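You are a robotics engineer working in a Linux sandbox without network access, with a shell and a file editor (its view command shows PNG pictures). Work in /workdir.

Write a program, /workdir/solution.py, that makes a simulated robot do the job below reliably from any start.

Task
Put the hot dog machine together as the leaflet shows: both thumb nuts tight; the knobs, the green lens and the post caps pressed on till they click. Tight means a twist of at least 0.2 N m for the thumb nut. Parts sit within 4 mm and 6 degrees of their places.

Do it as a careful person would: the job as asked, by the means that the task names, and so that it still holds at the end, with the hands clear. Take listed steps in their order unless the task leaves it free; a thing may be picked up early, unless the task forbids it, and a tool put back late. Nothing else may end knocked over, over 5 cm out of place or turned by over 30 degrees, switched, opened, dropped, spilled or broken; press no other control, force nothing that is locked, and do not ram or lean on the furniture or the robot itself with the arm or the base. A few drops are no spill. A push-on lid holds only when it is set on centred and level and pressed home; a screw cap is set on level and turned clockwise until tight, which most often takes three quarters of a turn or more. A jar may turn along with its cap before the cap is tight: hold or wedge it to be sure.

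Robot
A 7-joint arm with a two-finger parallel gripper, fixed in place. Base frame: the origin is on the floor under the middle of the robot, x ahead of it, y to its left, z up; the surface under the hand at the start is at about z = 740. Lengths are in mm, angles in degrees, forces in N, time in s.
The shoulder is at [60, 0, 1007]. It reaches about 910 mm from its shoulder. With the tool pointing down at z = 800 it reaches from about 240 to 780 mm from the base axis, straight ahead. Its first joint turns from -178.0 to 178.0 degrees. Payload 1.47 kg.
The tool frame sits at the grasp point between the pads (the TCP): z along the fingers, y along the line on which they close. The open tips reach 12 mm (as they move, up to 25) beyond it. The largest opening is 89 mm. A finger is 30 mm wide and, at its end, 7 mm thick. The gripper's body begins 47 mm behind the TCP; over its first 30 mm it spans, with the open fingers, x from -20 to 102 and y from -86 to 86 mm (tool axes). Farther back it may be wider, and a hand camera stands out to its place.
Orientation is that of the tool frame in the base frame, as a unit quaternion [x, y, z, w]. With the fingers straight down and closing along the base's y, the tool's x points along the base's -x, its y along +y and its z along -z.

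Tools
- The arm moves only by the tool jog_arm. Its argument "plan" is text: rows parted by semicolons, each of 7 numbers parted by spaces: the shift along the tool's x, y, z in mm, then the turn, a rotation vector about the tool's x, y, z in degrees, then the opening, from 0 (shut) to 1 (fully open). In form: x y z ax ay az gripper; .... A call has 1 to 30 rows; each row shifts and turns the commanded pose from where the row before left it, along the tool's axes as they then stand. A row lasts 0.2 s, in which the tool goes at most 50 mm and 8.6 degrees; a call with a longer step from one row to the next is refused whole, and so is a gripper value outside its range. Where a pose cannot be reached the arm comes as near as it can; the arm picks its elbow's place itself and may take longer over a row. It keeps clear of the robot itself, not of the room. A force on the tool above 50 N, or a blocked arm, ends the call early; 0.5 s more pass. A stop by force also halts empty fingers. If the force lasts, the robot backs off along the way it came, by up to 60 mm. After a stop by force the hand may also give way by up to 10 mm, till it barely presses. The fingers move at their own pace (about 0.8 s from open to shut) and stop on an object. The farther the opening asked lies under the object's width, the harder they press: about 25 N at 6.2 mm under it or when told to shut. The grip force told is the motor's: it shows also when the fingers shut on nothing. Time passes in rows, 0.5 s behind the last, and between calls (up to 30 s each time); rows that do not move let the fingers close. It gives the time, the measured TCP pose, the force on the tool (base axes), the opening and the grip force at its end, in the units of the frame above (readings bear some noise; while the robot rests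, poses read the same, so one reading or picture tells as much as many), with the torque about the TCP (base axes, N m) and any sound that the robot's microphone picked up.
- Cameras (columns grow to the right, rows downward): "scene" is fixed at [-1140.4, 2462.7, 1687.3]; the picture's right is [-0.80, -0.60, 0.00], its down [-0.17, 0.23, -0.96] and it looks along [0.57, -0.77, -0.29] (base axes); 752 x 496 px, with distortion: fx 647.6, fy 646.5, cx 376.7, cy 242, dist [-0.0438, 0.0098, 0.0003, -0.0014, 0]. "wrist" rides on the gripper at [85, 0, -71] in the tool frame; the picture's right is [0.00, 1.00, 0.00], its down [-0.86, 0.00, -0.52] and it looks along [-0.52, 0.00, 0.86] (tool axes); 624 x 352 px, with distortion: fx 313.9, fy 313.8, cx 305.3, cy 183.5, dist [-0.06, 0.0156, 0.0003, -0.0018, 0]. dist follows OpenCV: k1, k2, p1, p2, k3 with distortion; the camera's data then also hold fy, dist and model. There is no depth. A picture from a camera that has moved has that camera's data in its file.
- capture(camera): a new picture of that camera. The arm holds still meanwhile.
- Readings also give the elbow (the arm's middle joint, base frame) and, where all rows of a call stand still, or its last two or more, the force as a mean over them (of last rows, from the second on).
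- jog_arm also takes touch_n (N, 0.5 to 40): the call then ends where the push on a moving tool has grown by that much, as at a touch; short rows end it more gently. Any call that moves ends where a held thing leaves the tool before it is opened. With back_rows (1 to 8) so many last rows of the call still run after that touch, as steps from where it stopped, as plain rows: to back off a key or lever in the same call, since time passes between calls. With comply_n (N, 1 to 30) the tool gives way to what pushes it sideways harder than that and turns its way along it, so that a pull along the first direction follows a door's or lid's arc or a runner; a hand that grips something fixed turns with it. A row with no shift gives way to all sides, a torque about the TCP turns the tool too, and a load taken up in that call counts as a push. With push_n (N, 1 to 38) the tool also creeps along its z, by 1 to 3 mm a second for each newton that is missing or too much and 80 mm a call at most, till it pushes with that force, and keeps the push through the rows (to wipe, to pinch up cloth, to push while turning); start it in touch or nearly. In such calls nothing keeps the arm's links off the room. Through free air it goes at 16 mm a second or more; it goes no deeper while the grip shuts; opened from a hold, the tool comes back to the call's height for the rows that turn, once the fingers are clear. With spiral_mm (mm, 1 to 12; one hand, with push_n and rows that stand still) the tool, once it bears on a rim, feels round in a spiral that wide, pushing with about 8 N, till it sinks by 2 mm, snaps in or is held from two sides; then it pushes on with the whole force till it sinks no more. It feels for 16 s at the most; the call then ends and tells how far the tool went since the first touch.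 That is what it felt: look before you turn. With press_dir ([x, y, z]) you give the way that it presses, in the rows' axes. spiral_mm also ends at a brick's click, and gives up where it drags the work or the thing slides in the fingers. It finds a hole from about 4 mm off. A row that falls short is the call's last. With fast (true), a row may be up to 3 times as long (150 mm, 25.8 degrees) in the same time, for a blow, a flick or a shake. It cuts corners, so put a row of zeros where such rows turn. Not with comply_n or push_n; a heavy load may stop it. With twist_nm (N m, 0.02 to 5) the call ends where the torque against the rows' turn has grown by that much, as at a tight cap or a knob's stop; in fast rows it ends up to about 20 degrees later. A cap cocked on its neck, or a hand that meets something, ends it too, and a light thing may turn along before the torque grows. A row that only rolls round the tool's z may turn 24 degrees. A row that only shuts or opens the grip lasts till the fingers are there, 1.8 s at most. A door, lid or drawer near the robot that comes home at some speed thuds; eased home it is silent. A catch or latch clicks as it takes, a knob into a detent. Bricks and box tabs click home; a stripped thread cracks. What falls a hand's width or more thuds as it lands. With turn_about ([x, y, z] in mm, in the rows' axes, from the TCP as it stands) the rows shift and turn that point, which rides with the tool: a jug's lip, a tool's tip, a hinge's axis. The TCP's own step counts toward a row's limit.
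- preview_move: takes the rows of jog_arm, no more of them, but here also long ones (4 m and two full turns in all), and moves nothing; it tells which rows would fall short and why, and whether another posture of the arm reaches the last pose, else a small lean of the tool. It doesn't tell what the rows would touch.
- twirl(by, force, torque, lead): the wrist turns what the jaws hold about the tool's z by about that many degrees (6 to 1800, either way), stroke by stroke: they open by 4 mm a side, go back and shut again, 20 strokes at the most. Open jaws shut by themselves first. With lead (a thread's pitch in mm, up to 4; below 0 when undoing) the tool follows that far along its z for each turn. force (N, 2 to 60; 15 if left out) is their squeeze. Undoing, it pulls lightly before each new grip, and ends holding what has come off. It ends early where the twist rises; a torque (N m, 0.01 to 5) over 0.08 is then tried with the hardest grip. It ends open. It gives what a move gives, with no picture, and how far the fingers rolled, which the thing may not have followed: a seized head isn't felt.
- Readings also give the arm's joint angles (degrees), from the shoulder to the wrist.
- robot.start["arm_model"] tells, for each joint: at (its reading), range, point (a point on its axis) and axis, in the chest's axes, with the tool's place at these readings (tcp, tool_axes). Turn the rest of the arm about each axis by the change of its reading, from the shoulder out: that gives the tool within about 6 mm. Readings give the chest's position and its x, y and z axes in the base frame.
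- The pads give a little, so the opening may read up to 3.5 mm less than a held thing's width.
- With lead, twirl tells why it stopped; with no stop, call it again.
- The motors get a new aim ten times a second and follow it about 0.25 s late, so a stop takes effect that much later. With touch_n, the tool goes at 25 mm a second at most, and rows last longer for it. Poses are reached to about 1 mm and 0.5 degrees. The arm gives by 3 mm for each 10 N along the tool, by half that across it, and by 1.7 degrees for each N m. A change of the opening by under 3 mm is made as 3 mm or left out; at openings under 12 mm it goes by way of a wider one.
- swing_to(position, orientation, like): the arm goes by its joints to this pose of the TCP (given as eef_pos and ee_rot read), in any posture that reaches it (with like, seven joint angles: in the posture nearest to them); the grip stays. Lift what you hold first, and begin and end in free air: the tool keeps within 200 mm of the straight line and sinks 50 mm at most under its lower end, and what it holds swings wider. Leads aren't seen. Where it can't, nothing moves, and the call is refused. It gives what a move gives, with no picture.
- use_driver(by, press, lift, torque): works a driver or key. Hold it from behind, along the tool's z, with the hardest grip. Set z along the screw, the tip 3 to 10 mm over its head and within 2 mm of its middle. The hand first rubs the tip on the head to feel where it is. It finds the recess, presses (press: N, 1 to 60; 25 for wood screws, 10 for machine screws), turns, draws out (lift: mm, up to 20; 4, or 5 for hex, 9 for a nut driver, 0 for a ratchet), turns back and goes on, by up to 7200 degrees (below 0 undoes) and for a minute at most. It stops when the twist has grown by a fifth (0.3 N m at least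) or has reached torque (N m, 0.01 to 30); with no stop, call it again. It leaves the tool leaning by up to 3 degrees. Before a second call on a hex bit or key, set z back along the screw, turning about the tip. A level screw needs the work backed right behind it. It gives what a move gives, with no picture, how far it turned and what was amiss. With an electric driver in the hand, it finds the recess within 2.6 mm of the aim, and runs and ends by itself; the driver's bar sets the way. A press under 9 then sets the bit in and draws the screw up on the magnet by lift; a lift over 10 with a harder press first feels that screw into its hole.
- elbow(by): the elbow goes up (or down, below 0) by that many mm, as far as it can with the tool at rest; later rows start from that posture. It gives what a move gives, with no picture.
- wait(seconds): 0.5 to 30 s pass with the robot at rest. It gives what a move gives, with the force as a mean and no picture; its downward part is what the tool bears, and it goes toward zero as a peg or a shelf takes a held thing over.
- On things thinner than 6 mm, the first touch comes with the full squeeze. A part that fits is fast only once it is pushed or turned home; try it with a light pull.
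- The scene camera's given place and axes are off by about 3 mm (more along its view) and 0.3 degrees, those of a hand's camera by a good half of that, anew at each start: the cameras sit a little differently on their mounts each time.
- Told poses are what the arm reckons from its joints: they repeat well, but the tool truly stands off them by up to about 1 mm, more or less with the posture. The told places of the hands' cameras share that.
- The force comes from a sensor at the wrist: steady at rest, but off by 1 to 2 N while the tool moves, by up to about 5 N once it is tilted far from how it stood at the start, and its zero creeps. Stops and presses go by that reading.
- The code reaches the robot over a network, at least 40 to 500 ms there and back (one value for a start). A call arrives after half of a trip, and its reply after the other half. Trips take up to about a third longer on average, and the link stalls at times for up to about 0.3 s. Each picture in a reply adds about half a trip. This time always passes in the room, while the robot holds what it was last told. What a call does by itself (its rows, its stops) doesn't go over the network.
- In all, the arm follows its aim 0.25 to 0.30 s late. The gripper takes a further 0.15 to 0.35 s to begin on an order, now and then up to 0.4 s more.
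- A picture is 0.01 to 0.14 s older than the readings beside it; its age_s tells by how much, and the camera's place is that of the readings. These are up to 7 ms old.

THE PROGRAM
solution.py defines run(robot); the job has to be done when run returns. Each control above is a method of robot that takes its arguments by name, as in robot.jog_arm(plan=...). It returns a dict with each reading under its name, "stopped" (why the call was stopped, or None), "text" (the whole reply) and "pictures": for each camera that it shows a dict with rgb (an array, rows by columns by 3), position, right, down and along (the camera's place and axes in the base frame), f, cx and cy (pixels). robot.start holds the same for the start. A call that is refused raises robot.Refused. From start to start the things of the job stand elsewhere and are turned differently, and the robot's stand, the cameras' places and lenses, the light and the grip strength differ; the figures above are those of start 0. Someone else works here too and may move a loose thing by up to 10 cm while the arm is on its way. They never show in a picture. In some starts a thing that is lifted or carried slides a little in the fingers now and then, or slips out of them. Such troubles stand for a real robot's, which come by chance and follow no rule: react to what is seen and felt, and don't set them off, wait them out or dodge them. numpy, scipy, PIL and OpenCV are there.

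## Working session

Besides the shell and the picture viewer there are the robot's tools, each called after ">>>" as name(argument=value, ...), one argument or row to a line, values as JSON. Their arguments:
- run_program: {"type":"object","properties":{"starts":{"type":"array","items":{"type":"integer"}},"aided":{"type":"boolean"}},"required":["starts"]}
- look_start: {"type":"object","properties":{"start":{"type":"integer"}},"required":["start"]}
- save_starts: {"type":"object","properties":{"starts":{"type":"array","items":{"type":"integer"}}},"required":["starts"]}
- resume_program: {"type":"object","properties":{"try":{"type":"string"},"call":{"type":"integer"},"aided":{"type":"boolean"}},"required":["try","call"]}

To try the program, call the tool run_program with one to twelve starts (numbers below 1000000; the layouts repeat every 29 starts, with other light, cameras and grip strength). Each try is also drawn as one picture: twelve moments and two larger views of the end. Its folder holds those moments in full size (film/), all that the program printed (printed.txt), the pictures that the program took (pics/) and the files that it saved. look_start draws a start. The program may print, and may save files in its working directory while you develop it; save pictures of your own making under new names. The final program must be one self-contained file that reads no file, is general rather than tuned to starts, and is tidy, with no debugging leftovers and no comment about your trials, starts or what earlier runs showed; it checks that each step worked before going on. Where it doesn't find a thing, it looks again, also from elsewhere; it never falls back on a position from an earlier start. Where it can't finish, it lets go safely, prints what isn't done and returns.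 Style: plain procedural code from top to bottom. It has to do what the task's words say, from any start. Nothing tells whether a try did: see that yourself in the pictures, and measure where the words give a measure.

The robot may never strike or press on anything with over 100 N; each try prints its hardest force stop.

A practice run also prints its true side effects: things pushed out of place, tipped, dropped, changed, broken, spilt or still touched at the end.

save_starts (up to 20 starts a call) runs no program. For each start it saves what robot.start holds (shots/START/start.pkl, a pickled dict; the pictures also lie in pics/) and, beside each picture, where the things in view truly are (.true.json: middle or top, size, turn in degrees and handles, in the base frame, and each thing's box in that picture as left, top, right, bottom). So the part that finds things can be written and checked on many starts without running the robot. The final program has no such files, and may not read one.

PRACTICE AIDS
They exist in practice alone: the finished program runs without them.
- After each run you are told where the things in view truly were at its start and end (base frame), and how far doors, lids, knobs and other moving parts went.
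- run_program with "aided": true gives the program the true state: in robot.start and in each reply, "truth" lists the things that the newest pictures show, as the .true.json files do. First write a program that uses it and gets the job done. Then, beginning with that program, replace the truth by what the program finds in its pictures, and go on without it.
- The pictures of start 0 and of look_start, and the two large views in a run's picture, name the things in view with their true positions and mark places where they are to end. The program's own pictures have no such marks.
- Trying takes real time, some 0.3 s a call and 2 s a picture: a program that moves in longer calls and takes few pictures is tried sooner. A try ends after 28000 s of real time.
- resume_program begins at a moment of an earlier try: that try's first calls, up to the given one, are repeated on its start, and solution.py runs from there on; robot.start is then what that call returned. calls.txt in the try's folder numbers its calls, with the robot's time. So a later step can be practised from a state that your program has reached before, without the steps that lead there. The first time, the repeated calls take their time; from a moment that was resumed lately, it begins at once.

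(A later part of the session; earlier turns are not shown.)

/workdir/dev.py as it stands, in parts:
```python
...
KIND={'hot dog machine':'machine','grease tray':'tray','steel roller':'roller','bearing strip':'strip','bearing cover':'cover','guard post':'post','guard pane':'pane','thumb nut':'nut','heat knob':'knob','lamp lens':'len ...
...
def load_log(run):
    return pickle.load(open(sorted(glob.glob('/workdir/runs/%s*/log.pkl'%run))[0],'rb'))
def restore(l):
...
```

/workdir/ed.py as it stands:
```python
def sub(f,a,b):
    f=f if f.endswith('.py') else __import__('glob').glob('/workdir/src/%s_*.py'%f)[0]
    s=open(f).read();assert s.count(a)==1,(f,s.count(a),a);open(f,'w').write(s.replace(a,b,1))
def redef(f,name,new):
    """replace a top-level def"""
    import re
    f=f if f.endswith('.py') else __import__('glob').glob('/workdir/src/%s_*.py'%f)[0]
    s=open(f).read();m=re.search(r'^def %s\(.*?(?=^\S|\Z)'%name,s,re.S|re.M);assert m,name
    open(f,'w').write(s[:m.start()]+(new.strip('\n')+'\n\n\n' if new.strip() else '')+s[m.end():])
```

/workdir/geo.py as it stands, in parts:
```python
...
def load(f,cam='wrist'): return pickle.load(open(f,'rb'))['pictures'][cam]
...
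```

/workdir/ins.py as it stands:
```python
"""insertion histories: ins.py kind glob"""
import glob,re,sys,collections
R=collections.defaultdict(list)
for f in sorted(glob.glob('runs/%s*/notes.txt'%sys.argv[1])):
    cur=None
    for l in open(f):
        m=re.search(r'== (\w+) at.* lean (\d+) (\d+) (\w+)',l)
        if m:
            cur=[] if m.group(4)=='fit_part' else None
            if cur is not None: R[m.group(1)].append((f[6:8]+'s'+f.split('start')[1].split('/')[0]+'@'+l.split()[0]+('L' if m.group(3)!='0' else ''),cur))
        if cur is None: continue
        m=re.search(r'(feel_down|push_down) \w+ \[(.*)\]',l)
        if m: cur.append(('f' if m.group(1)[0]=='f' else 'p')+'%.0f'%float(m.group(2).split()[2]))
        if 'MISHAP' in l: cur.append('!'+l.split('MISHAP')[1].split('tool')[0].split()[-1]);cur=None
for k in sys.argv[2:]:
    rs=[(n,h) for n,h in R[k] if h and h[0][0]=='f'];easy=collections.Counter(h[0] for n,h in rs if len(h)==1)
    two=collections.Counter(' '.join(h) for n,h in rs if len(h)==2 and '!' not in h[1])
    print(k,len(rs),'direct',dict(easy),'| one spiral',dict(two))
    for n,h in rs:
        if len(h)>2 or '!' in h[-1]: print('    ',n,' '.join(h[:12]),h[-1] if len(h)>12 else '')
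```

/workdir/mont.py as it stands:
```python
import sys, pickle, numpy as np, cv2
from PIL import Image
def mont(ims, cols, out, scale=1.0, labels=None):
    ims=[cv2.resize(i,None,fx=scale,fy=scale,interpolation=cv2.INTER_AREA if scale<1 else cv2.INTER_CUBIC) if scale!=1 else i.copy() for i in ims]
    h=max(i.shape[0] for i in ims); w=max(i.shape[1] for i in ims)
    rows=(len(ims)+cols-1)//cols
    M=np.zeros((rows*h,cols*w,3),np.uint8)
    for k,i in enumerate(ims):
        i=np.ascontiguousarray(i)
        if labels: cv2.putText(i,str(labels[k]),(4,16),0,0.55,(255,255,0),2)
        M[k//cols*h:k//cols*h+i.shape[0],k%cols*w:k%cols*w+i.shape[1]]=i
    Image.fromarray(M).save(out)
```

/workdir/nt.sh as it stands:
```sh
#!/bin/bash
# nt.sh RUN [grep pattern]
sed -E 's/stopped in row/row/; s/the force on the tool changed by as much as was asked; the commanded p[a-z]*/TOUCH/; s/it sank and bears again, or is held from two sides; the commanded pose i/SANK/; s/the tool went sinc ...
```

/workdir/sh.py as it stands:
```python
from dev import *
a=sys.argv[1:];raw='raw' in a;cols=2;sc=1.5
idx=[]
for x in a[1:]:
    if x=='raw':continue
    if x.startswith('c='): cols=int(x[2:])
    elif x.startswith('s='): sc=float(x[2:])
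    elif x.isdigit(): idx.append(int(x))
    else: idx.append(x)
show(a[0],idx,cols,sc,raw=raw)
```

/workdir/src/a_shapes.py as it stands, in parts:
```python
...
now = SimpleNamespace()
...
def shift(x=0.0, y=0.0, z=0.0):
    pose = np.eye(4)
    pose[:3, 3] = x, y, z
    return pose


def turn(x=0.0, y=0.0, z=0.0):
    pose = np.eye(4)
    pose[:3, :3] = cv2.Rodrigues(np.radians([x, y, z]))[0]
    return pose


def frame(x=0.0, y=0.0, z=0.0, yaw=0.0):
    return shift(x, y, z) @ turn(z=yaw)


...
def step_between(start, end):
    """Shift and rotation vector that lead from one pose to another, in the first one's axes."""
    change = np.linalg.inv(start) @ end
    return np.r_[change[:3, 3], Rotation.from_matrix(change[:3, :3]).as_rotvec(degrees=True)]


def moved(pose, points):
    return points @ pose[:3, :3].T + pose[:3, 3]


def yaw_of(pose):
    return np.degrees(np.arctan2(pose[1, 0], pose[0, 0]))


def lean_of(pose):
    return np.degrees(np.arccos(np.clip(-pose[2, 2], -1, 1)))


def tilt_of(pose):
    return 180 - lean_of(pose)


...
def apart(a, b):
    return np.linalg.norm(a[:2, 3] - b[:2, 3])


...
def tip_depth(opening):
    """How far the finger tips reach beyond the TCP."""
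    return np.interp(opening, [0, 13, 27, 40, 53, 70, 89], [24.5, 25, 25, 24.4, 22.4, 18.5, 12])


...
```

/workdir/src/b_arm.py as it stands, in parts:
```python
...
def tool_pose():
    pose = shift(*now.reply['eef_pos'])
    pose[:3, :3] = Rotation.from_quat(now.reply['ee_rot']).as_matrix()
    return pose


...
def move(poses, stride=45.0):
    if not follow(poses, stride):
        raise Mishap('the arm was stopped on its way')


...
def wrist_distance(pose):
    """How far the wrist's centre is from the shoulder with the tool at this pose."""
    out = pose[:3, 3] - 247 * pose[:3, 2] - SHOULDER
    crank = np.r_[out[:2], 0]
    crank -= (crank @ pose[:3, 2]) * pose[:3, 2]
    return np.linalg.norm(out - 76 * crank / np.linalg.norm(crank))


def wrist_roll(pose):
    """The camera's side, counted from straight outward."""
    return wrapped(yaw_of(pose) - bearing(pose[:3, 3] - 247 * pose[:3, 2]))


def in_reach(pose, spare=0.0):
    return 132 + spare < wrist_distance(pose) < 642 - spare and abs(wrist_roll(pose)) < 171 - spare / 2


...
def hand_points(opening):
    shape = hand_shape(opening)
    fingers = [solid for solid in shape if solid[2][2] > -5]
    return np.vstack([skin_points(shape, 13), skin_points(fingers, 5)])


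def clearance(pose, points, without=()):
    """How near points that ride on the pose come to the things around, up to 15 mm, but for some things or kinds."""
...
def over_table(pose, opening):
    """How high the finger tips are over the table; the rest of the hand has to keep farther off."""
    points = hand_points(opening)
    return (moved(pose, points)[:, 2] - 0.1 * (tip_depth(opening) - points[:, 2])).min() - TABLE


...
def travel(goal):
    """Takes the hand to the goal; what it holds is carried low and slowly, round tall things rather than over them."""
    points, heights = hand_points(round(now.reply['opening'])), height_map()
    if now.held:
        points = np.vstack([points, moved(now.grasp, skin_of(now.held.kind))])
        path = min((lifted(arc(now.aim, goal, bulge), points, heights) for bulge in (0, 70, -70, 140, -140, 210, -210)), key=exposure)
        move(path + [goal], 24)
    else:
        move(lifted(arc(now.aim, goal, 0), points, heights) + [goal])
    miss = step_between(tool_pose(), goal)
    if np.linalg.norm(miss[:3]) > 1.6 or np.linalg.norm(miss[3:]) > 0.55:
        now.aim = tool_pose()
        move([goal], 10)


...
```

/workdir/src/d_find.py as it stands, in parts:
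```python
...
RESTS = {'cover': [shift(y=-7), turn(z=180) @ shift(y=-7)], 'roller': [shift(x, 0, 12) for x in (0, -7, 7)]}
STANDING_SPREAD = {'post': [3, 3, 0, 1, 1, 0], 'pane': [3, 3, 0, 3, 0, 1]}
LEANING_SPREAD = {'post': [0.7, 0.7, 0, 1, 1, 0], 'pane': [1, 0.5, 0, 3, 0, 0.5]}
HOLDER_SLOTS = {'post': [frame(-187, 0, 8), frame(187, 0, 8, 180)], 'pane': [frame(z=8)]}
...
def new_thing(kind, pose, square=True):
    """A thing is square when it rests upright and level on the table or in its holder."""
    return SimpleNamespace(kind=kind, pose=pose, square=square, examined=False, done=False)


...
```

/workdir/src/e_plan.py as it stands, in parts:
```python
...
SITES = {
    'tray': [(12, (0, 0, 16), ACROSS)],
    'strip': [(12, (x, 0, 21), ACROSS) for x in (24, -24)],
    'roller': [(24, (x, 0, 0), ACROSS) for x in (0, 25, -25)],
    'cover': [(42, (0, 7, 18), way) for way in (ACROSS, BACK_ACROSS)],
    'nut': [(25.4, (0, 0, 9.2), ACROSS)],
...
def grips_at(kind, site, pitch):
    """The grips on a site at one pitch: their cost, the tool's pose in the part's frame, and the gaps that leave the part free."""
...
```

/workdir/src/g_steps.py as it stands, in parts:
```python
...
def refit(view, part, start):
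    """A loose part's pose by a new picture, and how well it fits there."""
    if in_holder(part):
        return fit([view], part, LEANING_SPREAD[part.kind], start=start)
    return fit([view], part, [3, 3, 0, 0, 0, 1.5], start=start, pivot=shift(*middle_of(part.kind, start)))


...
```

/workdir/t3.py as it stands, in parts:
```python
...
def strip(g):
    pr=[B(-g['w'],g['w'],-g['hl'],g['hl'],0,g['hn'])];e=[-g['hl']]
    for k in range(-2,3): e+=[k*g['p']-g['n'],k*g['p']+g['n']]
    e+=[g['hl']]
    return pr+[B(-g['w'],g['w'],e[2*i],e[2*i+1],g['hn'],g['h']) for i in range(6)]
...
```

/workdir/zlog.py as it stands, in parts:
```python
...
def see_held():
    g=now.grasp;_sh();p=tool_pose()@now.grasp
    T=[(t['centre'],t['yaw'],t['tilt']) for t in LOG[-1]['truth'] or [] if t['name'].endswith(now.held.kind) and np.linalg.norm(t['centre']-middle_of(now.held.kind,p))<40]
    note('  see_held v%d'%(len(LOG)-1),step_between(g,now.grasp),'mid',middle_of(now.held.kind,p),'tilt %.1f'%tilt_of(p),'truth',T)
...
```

```bash
cd /workdir && export OMP_NUM_THREADS=1 && python3 sh.py 027_start107 40 41 42 c=2 s=1.2 && python3 ins.py '027' strip post pane tray cover nut lens knob cap roller 2>&1 | cut -c1-200; grep -h see_held runs/027*/notes.txt | cut -c1-200
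```

```text
strip 20 direct {'f-0': 4, 'f0': 2, 'f1': 1} | one spiral {'f8 p0': 1, 'f7 p0': 2, 'f8 p-0': 5, 'f7 p-0': 2, 'f9 p0': 1}
     27s104@125L f8 p9 p9 p9 p9 p9 f3 p3 p4 p3 p4 
     27s114@88L f4 p4 p4 p4 p4 
post 17 direct {'f1': 2, 'f0': 3, 'f-0': 10} | one spiral {'f20 p-0': 1, 'f17 p-1': 1}
pane 8 direct {} | one spiral {'f125 f-0': 1, 'f124 f-0': 5, 'f124 f1': 1, 'f124 f0': 1}
tray 10 direct {'f-0': 3, 'f0': 7} | one spiral {}
cover 21 direct {'f3': 5, 'f4': 9, 'f2': 3, 'f5': 1} | one spiral {'f36 p4': 1, 'f36 p3': 1}
     27s108@347L f18 p18 !way 
nut 20 direct {'f5': 9, 'f6': 3} | one spiral {'f11 p5': 3, 'f11 p4': 2, 'f12 p4': 1, 'f12 p5': 1}
     27s107@288 f11 p5 !lens 
lens 10 direct {'f3': 3} | one spiral {'f7 p1': 2, 'f7 p2': 2, 'f8 p2': 1, 'f6 p2': 1}
     27s107@488L f7 p2 !way 
knob 20 direct {} | one spiral {'f11 p2': 3, 'f10 p2': 1, 'f10 p1': 3, 'f11 p-1': 1, 'f12 p1': 2, 'f11 p-0': 2, 'f11 p1': 5, 'f10 p-0': 3}
cap 16 direct {'f2': 16} | one spiral {}
roller 50 direct {'f0': 30, 'f-0': 15, 'f1': 3, 'f2': 2} | one spiral {}
147  369   see_held v32 [ 0.8  0.1 -1.9  0.  -2.9  0. ] mid [450.  -20.8 843.9] tilt 3.7 truth [([449.0, -20.0, 845.0], 92.0, 1)]
```

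View /workdir/tmp/a.png

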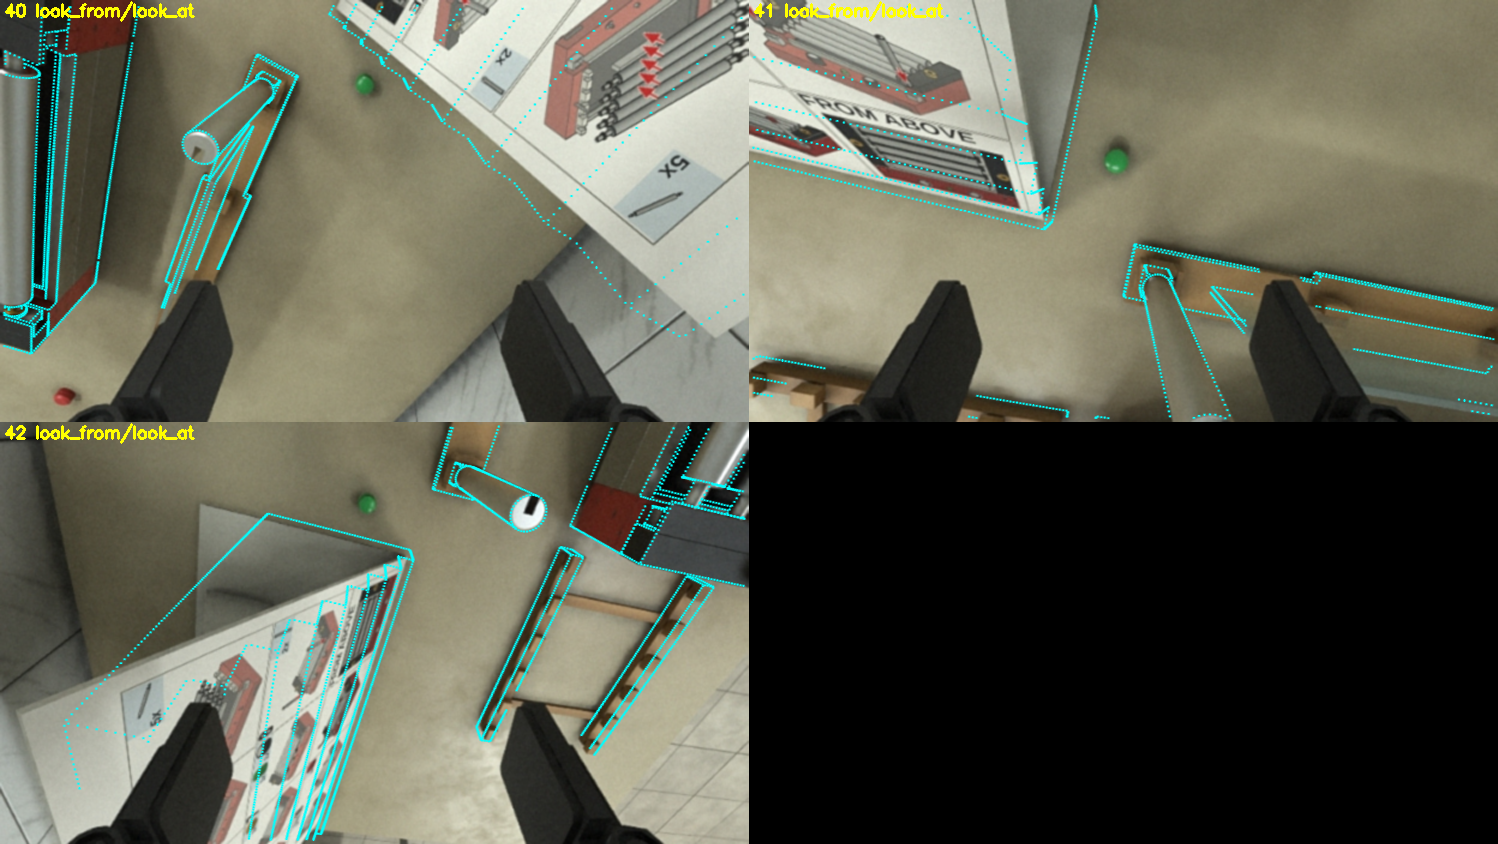

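```bash
cd /workdir && ./nt.sh 027_start114 . 170 | awk '$1>=88 && $1<=118' ; ./nt.sh 027_start104 . 170 | awk '$1>=125 && $1<=162' | tail -28
```

```text
 88 233 == strip at [376. 680. 740.] cost 22.5 open 28 roll 114 7 lean 15 15 fit_part
 91 242 fit refit strip v22 [ 0.3 0. 0. 0. 0. -0.1] q0.91
 96 250 fit refit strip v23 [ 0.1 0.2 0. 0. 0. -0. ] q0.78
 98 254 held 12.1 F [0.8, 0.2, -1.0]
102 272 feel_down True [ 0.3 0.3 3.5 -0.1 0. -0.1]
103 272 . {'push_n': 8} F [-3.4, -1.2, 5.9] M [-0.02, 0.13, 0.02] open 12.1
103 274 push_down None [ 1.4 0.4 4.1 -0. 0.1 -0.1]
104 274 . {'push_n': 8} F [0.2, -0.9, 8.1] M [-0.05, 0.05, 0.02] open 12.1
104 276 push_down None [ 1.3 0.4 3.7 -0.2 -0.3 -0.1]
105 276 . {'push_n': 8} F [-6.4, -1.1, 7.4] M [-0.06, 0.23, 0.05] open 12.1
105 279 push_down None [ 1.3 0.3 4.2 -0.1 0.4 -0.1]
106 279 . {'push_n': 8} F [1.7, 0.1, 7.5] M [-0.05, 0.02, 0.03] open 12.1
106 282 push_down None [ 0.1 0.4 3.5 -0. -0.4 0. ]
111 290 feel_down True excess -0.1
112 292 == roller at [353. 447. 764.] cost 10.2 open 34 roll -58 75 lean 0 0 fit_part
115 299 straighten go_to [453. -24. 890.] [ 37. 3. -40. 126. -0. 66. -7.] -> [ 13. -2. -16. 93. -1. 89. 0.]
125 310 == strip at [337. 702. 740.] cost 27.2 open 28 roll 69 6 lean 15 15 fit_part
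129 320 fit refit strip v30 [ 1.5 -0.1 0. 0. 0. 0.1] q0.94
134 329 fit refit strip v31 [ 0.4 -0. 0. 0. 0. 0.1] q0.84
136 332 held 12.0 F [0.7, 0.0, -0.5]
140 351 feel_down True [-0.5 -0.6 8.1 -0.1 -0.1 -0. ]
141 351 . {'push_n': 10, 'spiral_mm': 3} row 8: SANK {'went': [-0.1, 0.5, 0.4]} F [0.8, -0.7, -0.2] M [-0.11, 0.11, -0.08] open 12.0
141 358 push_down None [-0.1 -0. 9. -0.4 -0.8 0.4]
142 358 . {'push_n': 8} F [-2.2, -1.8, 8.1] M [-0.11, 0.15, -0.1] open 12.0
142 360 push_down None [ 2. -0.1 8.6 -0.5 -1. 0.4]
143 360 . {'push_n': 8} F [1.6, -0.4, 7.5] M [-0.07, 0.12, -0.11] open 12.0
143 362 push_down None [ 1.6 -0.2 8.8 -0.5 -1.2 0.4]
144 362 . {'push_n': 8} F [-4.6, -1.7, 7.5] M [-0.1, 0.04, -0.09] open 12.0
144 365 push_down None [ 2.6 -0.1 8.6 -0.5 -1. 0.4]
145 365 . {'push_n': 8} F [1.8, -0.5, 7.3] M [-0.04, 0.14, -0.12] open 12.0
145 367 push_down None [-0.5 -0.4 8.9 -0.5 -1.2 0.4]
147 369 see_held v32 [ 0.8 0.1 -1.9 0. -2.9 0. ] mid [450. -20.8 843.9] tilt 3.7 truth [([449.0, -20.0, 845.0], 92.0, 1)]
150 376 feel_down True [ 0.3 -0.4 3.4 0. 0. -0. ]
151 376 . {'push_n': 8} F [-5.8, 1.2, 8.2] M [-0.11, 0.26, -0.08] open 12.0
151 378 push_down None [ 1. -0.9 3.3 -0.1 0.3 -0.2]
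152 378 . {'push_n': 8} F [-2.0, 0.9, 9.0] M [-0.12, 0.25, -0.04] open 12.0
152 381 push_down None [ 1.1 -0.8 3.6 -0.1 -0.2 -0. ]
153 381 . {'push_n': 8} F [-7.8, -0.5, 9.0] M [-0.11, 0.27, -0.03] open 12.0
153 383 push_down None [ 1.1 -0.9 3.3 -0.1 0.2 -0.2]
154 383 . {'push_n': 8} F [-0.6, 0.6, 7.2] M [-0.08, 0.23, -0.03] open 12.0
154 386 push_down None [-0.3 -0.7 3.6 -0.1 -0.2 -0. ]
159 395 feel_down True excess 0.2
160 396 == roller at [435. 423. 764.] cost 10.1 open 34 roll -48 72 lean 0 0 fit_part
```

```bash
cd /workdir && export OMP_NUM_THREADS=1 && cat > t50.py <<'EOF'
from dev import *
# strips: grip geometry vs. stop height
import re
for run in sorted(glob.glob('runs/02[2-7]_*')):
    try: L=load_log(run[5:])
    except Exception: continue
    N=open(run+'/notes.txt').read().split('\n')
    for i,l in enumerate(L):
        if l['tag'].startswith('pick_up/pick_up strip'):
            tool=l['tool'];p=min((p for k,p,h,d in l['things'] if k=='strip'),key=lambda p:apart(p,tool))
            low=moved(np.linalg.inv(p)@tool,hand_points(12))
            h=[];seen=False
            for s in N:
                if not s.strip(): continue
                c=int(s.split()[0])
                if c>l['call']:
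                    if '==' in s or 'MISHAP' in s: break
                    m=re.search(r'(feel_down|push_down) \w+ \[(.*)\]',s)
                    if m: h.append('%.1f'%float(m.group(2).split()[2]))
            g=np.linalg.inv(p)@tool
            if lean_of(tool)>3 or (h and float(h[-1])>2): print(run[5:],l['call'],'lean %.0f'%lean_of(tool),'lowest %.1f'%low[:,2].min(),'x %.0f'%(g@shift(z=25))[0,3],h[:5])
EOF
python3 t50.py
```

```text
022_start0 98 lean 15 lowest 16.0 x 18 ['0.5']
022_start0 161 lean 0 lowest 11.5 x -23 ['3.6', '2.2']
022_start0 205 lean 4 lowest 13.2 x -24 ['-0.8']
022_start24 77 lean 22 lowest 5.1 x -32 ['4.9', '5.1', '9.0', '4.1']
022_start24 107 lean 30 lowest 13.5 x 18 ['0.3']
022_start5 75 lean 7 lowest 9.8 x 33 ['7.5', '-1.1']
022_start5 101 lean 22 lowest 6.2 x 24 ['5.4', '5.0', '7.2', '4.3']
023_start0 94 lean 15 lowest 16.2 x 17 ['0.6']
023_start23 76 lean 30 lowest 10.6 x -22 ['7.8', '0.4']
023_start23 96 lean 15 lowest 16.3 x -18 ['0.2']
023_start5 75 lean 7 lowest 9.5 x 32 ['7.7', '0.0']
023_start5 98 lean 22 lowest 5.7 x 24 ['4.7', '5.3', '5.8', '5.5', '9.9']
023_start5 148 lean 23 lowest 8.6 x 22 ['7.0', '1.4']
023_start8 96 lean 0 lowest 12.6 x -24 ['2.1']
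024_start6 282 lean 45 lowest 0.1 x -18 ['0.5']
026_start100 97 lean 7 lowest 19.1 x 18 ['-0.2']
026_start102 117 lean 45 lowest 0.1 x -19 []
026_start102 147 lean 45 lowest 0.2 x -18 ['1.1']
026_start104 101 lean 15 lowest 4.0 x -33 ['5.9', '6.0', '11.2', '10.9', '11.1']
026_start104 155 lean 15 lowest 5.2 x -33 ['7.6', '5.0', '5.3', '5.6', '5.8']
026_start104 207 lean 15 lowest 5.7 x -33 ['3.7', '4.0']
026_start97 85 lean 0 lowest 12.6 x 24 ['15.4', '6.4', '6.2', '5.4', '16.0']
026_start97 130 lean 0 lowest 12.4 x 24 ['16.3', '11.5', '11.2', '10.4', '13.9']
026_start97 229 lean 0 lowest 12.7 x 24 ['8.8', '3.0']
026_start99 106 lean 7 lowest 18.0 x -18 ['0.3']
027_start104 134 lean 15 lowest 2.3 x -32 ['8.1', '9.0', '8.6', '8.8', '8.6']
027_start114 96 lean 15 lowest 5.6 x -24 ['3.5', '4.1', '3.7', '4.2', '3.5']
027_start115 95 lean 22 lowest 9.9 x -23 ['-0.0']
```

```bash
cd /workdir && export OMP_NUM_THREADS=1 && cat > t51.py <<'EOF'
from dev import *
rows=[]
for run in sorted(glob.glob('runs/02[67]_*')):
    L=load_log(run[5:])
    for i,l in enumerate(L):
        if l['tag'].startswith('pick_up/pick_up'):
            d=l['tool'][:3,3]-l['aim'][:3,3]
            rows.append((wrist_distance(l['tool']),run[5:],l['call'],l['tag'].split()[-1],d,np.linalg.norm(step_between(l['aim'],l['tool'])[3:]),l['joints'][3]))
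rows.sort(key=lambda r:-r[0])
for r in rows[:22]: print('%.0f'%r[0],*r[1:5],'%.2f'%r[5],r[6])
print('big:')
for r in rows[22:]:
    if np.abs(r[4]).max()>1.4: print('%.0f'%r[0],*r[1:5],'%.2f'%r[5],r[6])
print(len(rows))
EOF
python3 t51.py; sed -n 90,99p runs/027_start114/calls.txt | cut -c1-420
```

```text
640 027_start113 549 cap [-0.02 -0.12  0.08] 0.24 41.0
639 026_start99 476 nut [0.29 0.31 0.2 ] 0.26 43.5
639 027_start109 359 lens [0.14 0.09 0.6 ] 0.30 43.2
639 026_start104 101 strip [-0.87 -2.44 -5.46] 0.83 42.8
638 027_start108 354 cover [ 0.31 -0.55  0.72] 0.16 43.9
638 026_start102 509 knob [ 0.09  0.06 -1.  ] 0.32 44.0
638 027_start112 336 lens [ 0.06 -1.14 -1.5 ] 0.28 44.0
638 027_start105 402 knob [-1.37 -0.21 -1.04] 0.33 43.7
638 027_start108 779 cap [-0.27 -0.52 -0.31] 0.06 44.1
637 026_start104 207 strip [-0.79 -1.94 -5.5 ] 0.57 44.3
637 027_start97 672 cap [-0.56  0.09 -1.8 ] 0.19 45.0
637 027_start104 134 strip [-1.43 -2.21 -7.16] 0.51 44.6
637 027_start104 342 nut [-0.68 -0.36 -0.65] 0.13 44.5
637 027_start113 259 cover [0.09 0.5  0.25] 0.14 45.0
637 027_start105 307 nut [ 0.41  0.08 -0.04] 0.11 45.3
636 026_start97 478 nut [ 0.21  0.19 -0.2 ] 0.19 44.8
636 026_start91 82 strip [ 0.48 -0.28 -0.46] 0.25 45.5
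636 027_start108 646 knob [ 0.5   0.13 -0.01] 0.31 45.3
636 026_start97 753 knob [ 0.29 -0.02 -0.1 ] 0.08 45.4
636 026_start104 478 nut [-0.86 -0.63 -0.35] 0.30 44.9
636 027_start97 356 nut [-0.17 -0.46  0.91] 0.39 45.1
636 027_start97 316 nut [ 0.3  -0.24  0.46] 0.24 44.5
big:
635 026_start104 155 strip [-0.62 -2.17 -4.46] 0.52 45.9
632 027_start114 96 strip [-1.36 -1.63 -4.94] 0.56 48.4
626 026_start91 331 lens [-0.95  0.05 -1.9 ] 0.38 53.8
615 026_start99 106 strip [0.48 0.3  1.49] 0.17 60.3
591 027_start112 357 knob [-0.45 -0.1  -1.5 ] 0.57 71.5
561 027_start97 471 knob [-0.27  0.66 -1.9 ] 0.21 83.6
556 026_start101 194 roller [-0.16 -0.42 -1.5 ] 0.24 85.1
427 026_start101 137 roller [-0.11  0.11 -1.4 ] 0.44 121.0
421 026_start91 139 roller [ 1.43 -0.05 -0.2 ] 0.31 122.4
322 026_start101 471 post [-0.36  1.52  0.4 ] 0.25 144.2
365
90 242.2 s jog_arm
91 242.6 s capture
92 245.1 s jog_arm
93 246.8 s jog_arm
94 247.9 s jog_arm
95 250.2 s jog_arm
96 250.5 s capture
97 252.7 s jog_arm
98 254.2 s jog_arm
99 261.2 s jog_arm
```

```bash
cd /workdir && export OMP_NUM_THREADS=1 && cat > t52.py <<'EOF'
from dev import *
rng=np.random.default_rng(1)
for kind in sys.argv[1:]:
  errs=[]
  for run in sorted(glob.glob('runs/02[67]_*')):
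    L=load_log(run[5:])
    for i,l in enumerate(L):
        if l['tag'].startswith('pick_up/pick_up '+kind):
            v=restore(l);part=min((t for t in now.things if t.kind==kind),key=lambda t:apart(t.pose,v.tool))
            if tilt_of(part.pose)>5: continue
            pose,q=refit(v,part,part.pose)
            if q<.6: continue
            now.held=part;now.width=SITES[kind][0][0];true=np.linalg.inv(v.tool)@pose
            pads=shift(z=tip_depth(now.width)-8);sl,tp=rng.uniform(0,9),rng.uniform(-4,4)
            now.grasp=np.linalg.inv(v.tool)@shift(z=sl)@v.tool@pads@turn(y=tp)@np.linalg.inv(pads)@true
            take_view=lambda:v
            see_held();e=step_between(true,now.grasp);errs.append(e[[0,2,4]])
  errs=np.array(errs);print(kind,len(errs),'median',np.median(np.abs(errs),0),'\n',errs[(np.abs(errs)>[1.5,1.5,1]).any(1)])
EOF
python3 t52.py strip post
```

```text
Traceback (most recent call last):
  File "/workdir/t52.py", line 17, in <module>
    see_held();e=step_between(true,now.grasp);errs.append(e[[0,2,4]])
    ~~~~~~~~^^
  File "/workdir/src/g_steps.py", line 103, in see_held
    view, part = take_view(), now.held
                 ~~~~~~~~~^^
  File "/workdir/src/c_fit.py", line 8, in take_view
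    return make_view(now.robot.capture(camera='wrist')['pictures']['wrist'], now.reply['eef_pos'], now.reply['opening'])
                     ^^^^^^^^^
AttributeError: 'types.SimpleNamespace' object has no attribute 'robot'
```

```bash
cd /workdir && python3 - <<'EOF'
import glob,re,collections
R=collections.defaultdict(list)
for f in sorted(glob.glob('runs/02[2-7]*/notes.txt')):
    kind=None;last=None;st=None
    for l in open(f):
        m=re.search(r'== (\w+) at',l)
        if m: kind=m.group(1)
        if 'spiral_mm' in l: st='S' if 'it sank' in l else 'C' if 'snap' in l or 'click' in l else 'F' if 'limit' in l else 'n' if 'stopped' not in l else '?'
        m=re.search(r'(feel_down|push_down) \w+ \[(.*)\]',l)
        if m:
            h=float(m.group(2).split()[2])
            if m.group(1)=='push_down' and st: R[kind,st].append('%.0f>%.0f'%(last,h));st=None
            last=h
for k in sorted(R): print(k,dict(collections.Counter(R[k])))
EOF
```

```text
('cap', 'n') {'9>7': 1}
('cover', 'S') {'36>2': 1, '41>6': 1, '36>4': 1, '36>3': 1}
('cover', 'n') {'10>3': 1, '18>18': 1}
('knob', 'S') {'10>1': 13, '11>1': 12, '11>2': 8, '12>1': 4, '12>2': 1, '12>3': 1, '10>0': 2, '11>0': 1, '12>-0': 1, '10>2': 1, '11>-1': 1, '11>-0': 2, '10>-0': 3}
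('lens', 'S') {'7>2': 7, '9>2': 1, '8>2': 3, '7>1': 5, '6>2': 1}
('nut', 'S') {'11>5': 8, '11>2': 1, '12>4': 2, '11>4': 3, '12>5': 4, '12>6': 1}
('nut', 'n') {'11>4': 1}
('post', 'S') {'12>-8': 1, '18>-0': 1, '20>-0': 3, '21>1': 1}
('post', 'n') {'18>-2': 2, '19>19': 1, '19>18': 1, '18>17': 1, '18>-1': 3, '17>-1': 2, '22>22': 1, '21>21': 1, '3>2': 1, '32>30': 1, '30>28': 1, '28>26': 1, '20>18': 2, '18>16': 2, '17>15': 2}
('strip', 'F') {'6>6': 1}
('strip', 'S') {'9>0': 3, '8>-0': 5, '5>-4': 1, '5>5': 3, '9>4': 1, '4>-1': 1, '8>-1': 1, '8>1': 1, '8>0': 4, '9>1': 1, '10>6': 1, '8>5': 1, '5>6': 1, '6>6': 1, '4>4': 1, '15>6': 1, '16>12': 1, '9>3': 1, '8>9': 1, '7>0': 1}
('strip', 'n') {'4>2': 1, '-4>-5': 1, '7>-1': 1, '7>4': 1, '7>1': 1, '7>-0': 3, '7>0': 1, '6>6': 1, '11>11': 2, '6>5': 1, '16>15': 1, '11>10': 1, '14>10': 1, '8>-0': 3}
('tray', 'n') {'7>6': 1}
```

```bash
cd /workdir && export OMP_NUM_THREADS=1 && sed -i 's/^from dev import \*/from dev import *\nimport dev/; s/take_view=lambda:v/dev.take_view=lambda:v/' t52.py && python3 t52.py strip post
```

```text
strip 42 median [0.34 0.25 0.6 ] 
 [[ 0.23 -1.99  0.55]
 [-1.03 -1.88  0.71]
 [ 1.09 -0.22 -1.15]
 [-0.3  -1.1  -1.13]
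 [-0.55  0.12  1.07]
 [ 1.06  0.04 -1.15]
 [ 0.22 -2.79 -1.95]]
post 67 median [1.51 0.29 0.6 ] 
 [[-2.3  -0.14  0.79]
 [-3.57 -0.22  1.28]
 [-2.8  -0.28  0.9 ]
 [-1.58  0.21  0.76]
 [-2.22 -0.09  0.8 ]
 [-3.73 -0.16  1.34]
 [-2.66 -0.29  0.87]
 [-2.81  0.01  1.03]
 [-1.61 -0.67  0.34]
 [-0.38 -5.29  0.05]
 [-1.77  0.34  0.93]
 [-1.69  0.17  0.74]
 [-2.87 -0.42  1.66]
 [-2.32 -0.08  1.  ]
 [-2.66 -0.5   0.79]
 [-1.97 -0.66  0.46]
 [-2.45 -1.45  1.1 ]
 [ 1.39 -1.56 -0.67]
 [-1.51 -0.49  0.39]
 [-2.6   0.11  1.09]
 [ 2.79 -0.21 -0.94]
 [-2.18  0.16  0.94]
 [ 1.21 -0.2  -1.13]
 [ 4.31 -2.21 -3.21]
 [-4.87 -4.78  2.33]
 [ 3.57 -2.16 -2.88]
 [ 2.29 -1.48 -1.43]
 [-2.85 -0.83  0.7 ]
 [-2.33 -0.08  0.84]
 [-1.54 -0.23  0.49]
 [-2.38 -0.29  0.79]
 [-1.76 -0.66  0.42]
 [-6.82  0.6   2.69]
 [-1.67  0.27  0.75]
 [-2.54 -0.37  0.79]
 [-4.17 -0.21  1.5 ]
 [-2.85 -0.17  0.98]]
```

```bash
cd /workdir && export OMP_NUM_THREADS=1 && python3 - <<'EOF'
from ed import *
sub('d', "STANDING_SPREAD = {'post': [3, 3, 0, 1, 1, 0], 'pane': [3, 3, 0, 3, 0, 1]}\nLEANING_SPREAD = {'post': [0.7, 0.7, 0, 1, 1, 0], 'pane': [1, 0.5, 0, 3, 0, 0.5]}",
"STANDING_SPREAD = {'post': [3, 3, 0, 1, 1, 0], 'pane': [2, 1, 0, 3, 0, 0.7]}")
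sub('g', "LEANING_SPREAD", "STANDING_SPREAD")
sub('b', """    miss = step_between(tool_pose(), goal)
    if np.linalg.norm(miss[:3]) > 1.6 or np.linalg.norm(miss[3:]) > 0.55:
        now.aim = tool_pose()
        move([goal], 10)
""", """    for settled in (False, True):
        miss = step_between(tool_pose(), goal)
        if np.linalg.norm(miss[:3]) > 1.6 or np.linalg.norm(miss[3:]) > 0.55:
            now.aim = tool_pose() if settled else goal
            move([goal, goal], 10)
""")
EOF
cat > t53.py <<'EOF'
from dev import *
L=load_log('027_start107');l=L[42];v=restore(l)
for t in now.things: t.square=True
print([(t.kind,t.pose[:3,3].round(),round(yaw_of(t.pose))) for t in now.things if t.kind in('leaflet','post','holder','pane','rack')])
print([t for t in l['truth'] if 'leaflet' in t['name'] or 'sheet' in t['name']] )
part=new_thing('lens',frame(655,148.5,740));now.things.append(part)
site=SITES['lens'][0]
res=[]
for pitch in np.arange(-45,46,7.5):
  for roll in (0,-10,10):
    for cost,hand,gaps in grips_at('lens',site,pitch)[:1]:
        for yaw in range(0,360,5):
            tip=shift(0,0,3)
            pose=part.pose@turn(z=yaw)@tip@turn(x=roll)@np.linalg.inv(tip)@hand
            if in_reach(pose,4): res.append((clearance(pose,hand_points(16+2*3.5),[part]),pitch,roll,yaw,wrist_roll(pose),over_table(pose,16)))
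res.sort(reverse=True)
for r in [r for r in res if r[2]==0][:10]+res[:10]: print(np.array(r).round(1))
EOF
python3 t53.py; ls shots/20/pics
```

```text
[('leaflet', array([620., 399., 740.]), -93), ('rack', array([388., 271., 740.]), 0), ('holder', array([577., -78., 740.]), 88), ('post', array([ 573., -265.,  748.]), 88), ('post', array([582., 110., 748.]), -92), ('pane', array([577., -78., 748.]), 89)]
[]
[ 12.7 -45.    0.  280.  -76.8 -23.4]
[ 11.5 -45.    0.  285.  -72.2 -23.4]
[ 11.  -37.5   0.  285.  -74.4 -10.1]
[ 10.5 -45.    0.  290.  -67.7 -23.4]
[ 10.3 -37.5   0.  280.  -79.1 -10.1]
[ 10.1 -37.5   0.  290.  -69.8 -10.1]
[  9.7 -30.    0.  290.  -72.2  -9. ]
[  9.7 -45.    0.  295.  -63.2 -23.4]
[  9.6 -30.    0.  285.  -76.9  -9. ]
[  9.3 -37.5   0.  295.  -65.2 -10.1]
[ 14.9 -37.5 -10.  270.  -96.5 -12.5]
[ 14.7 -30.  -10.  270.  -97.2 -11.5]
[ 13.9 -45.  -10.  275.  -91.8 -27. ]
[ 13.4 -37.5 -10.  275.  -91.8 -12.5]
[ 13.3 -30.  -10.  275.  -92.5 -11.5]
[ 12.7 -45.    0.  280.  -76.8 -23.4]
[ 12.7 -45.  -10.  270.  -96.4 -27. ]
[ 12.5 -45.  -10.  280.  -87.3 -27. ]
[ 12.1 -37.5 -10.  280.  -87.3 -12.5]
[ 11.9 -30.  -10.  280.  -87.9 -11.5]
000_scene.json
000_scene.png
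000_scene.true.json
000_wrist.json
000_wrist.png
000_wrist.true.json
```

```bash
cd /workdir && export OMP_NUM_THREADS=1 && cat > t53.py <<'EOF'
from dev import *
L=load_log('027_start107');l=L[42];v=restore(l)
part=new_thing('lens',frame(655,148.5,740));now.things.append(part)
site=SITES['lens'][0]
res=[]
for pitch in np.arange(-45,46,7.5):
    for cost,hand,gaps in grips_at('lens',site,pitch):
        for yaw in range(0,360,5):
            pose=part.pose@turn(z=yaw)@hand
            if in_reach(pose,4) and over_table(pose,16)>1.2:
                hp=hand_points(16+2*gaps[-1])
                c={k:clearance(pose,hp,[part]+[o for o in('leaflet','post','pane','holder') if o!=k]) for k in('leaflet','post','pane')}
                res.append((min(c.values()),pitch,yaw,wrist_roll(pose),over_table(pose,16),cost,gaps[-1],*c.values()))
res.sort(reverse=True)
for r in res[:16]: print(np.array(r).round(1))
d=json.load(open('shots/20/pics/000_scene.true.json'));d=d['things'] if isinstance(d,dict) else d
print([t for t in d if t['name'] not in KIND])
EOF
python3 t53.py
```

```text
[  0.4 -22.5 270.  -95.1   1.3  25.2   2.2   0.4   1.1   5.6]
[ -1.  -22.5 275.  -90.1   1.3  25.2   2.2  -1.    3.   10.2]
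[ -2.2 -22.5 280.  -85.1   1.3  25.2   2.2  -2.2   6.9  15. ]
[ -3.1 -22.5 285.  -80.2   1.3  25.2   2.2  -3.1   8.7  15. ]
[ -3.8 -22.5 290.  -75.4   1.3  25.2   2.2  -3.8  12.   15. ]
[  -3.8  -22.5  265.  -100.2    1.3   25.2    2.2    1.4   -3.8    5.2]
[  -4.6  -22.5  255.  -110.7    1.3   25.2    2.2    0.2   -4.6    5.5]
[ -4.9 -22.5 295.  -70.6   1.3  25.2   2.2  -4.9  13.6  15. ]
[  -5.1  -22.5  260.  -105.4    1.3   25.2    2.2    0.6   -5.1    5.3]
[  -5.3  -22.5  210.  -161.1    1.3   25.2    2.2   -2.5   -5.3    5.2]
[  -5.7  -22.5  215.  -155.3    1.3   25.2    2.2   -2.3   -5.7   -1.5]
[  -6.2  -22.5  235.  -132.4    1.3   25.2    2.2   -4.3   -4.4   -6.2]
[  -6.4  -22.5  225.  -143.8    1.3   25.2    2.2   -3.8   -6.4   -6. ]
[  -6.7  -22.5  205.  -167.     1.3   25.2    2.2   -6.    -6.7    5.1]
[  -6.7  -22.5  245.  -121.4    1.3   25.2    2.2   -1.4   -5.9   -6.7]
[  -7.1  -22.5  220.  -149.5    1.3   25.2    2.2   -3.2   -7.1   -6.9]
[]
```

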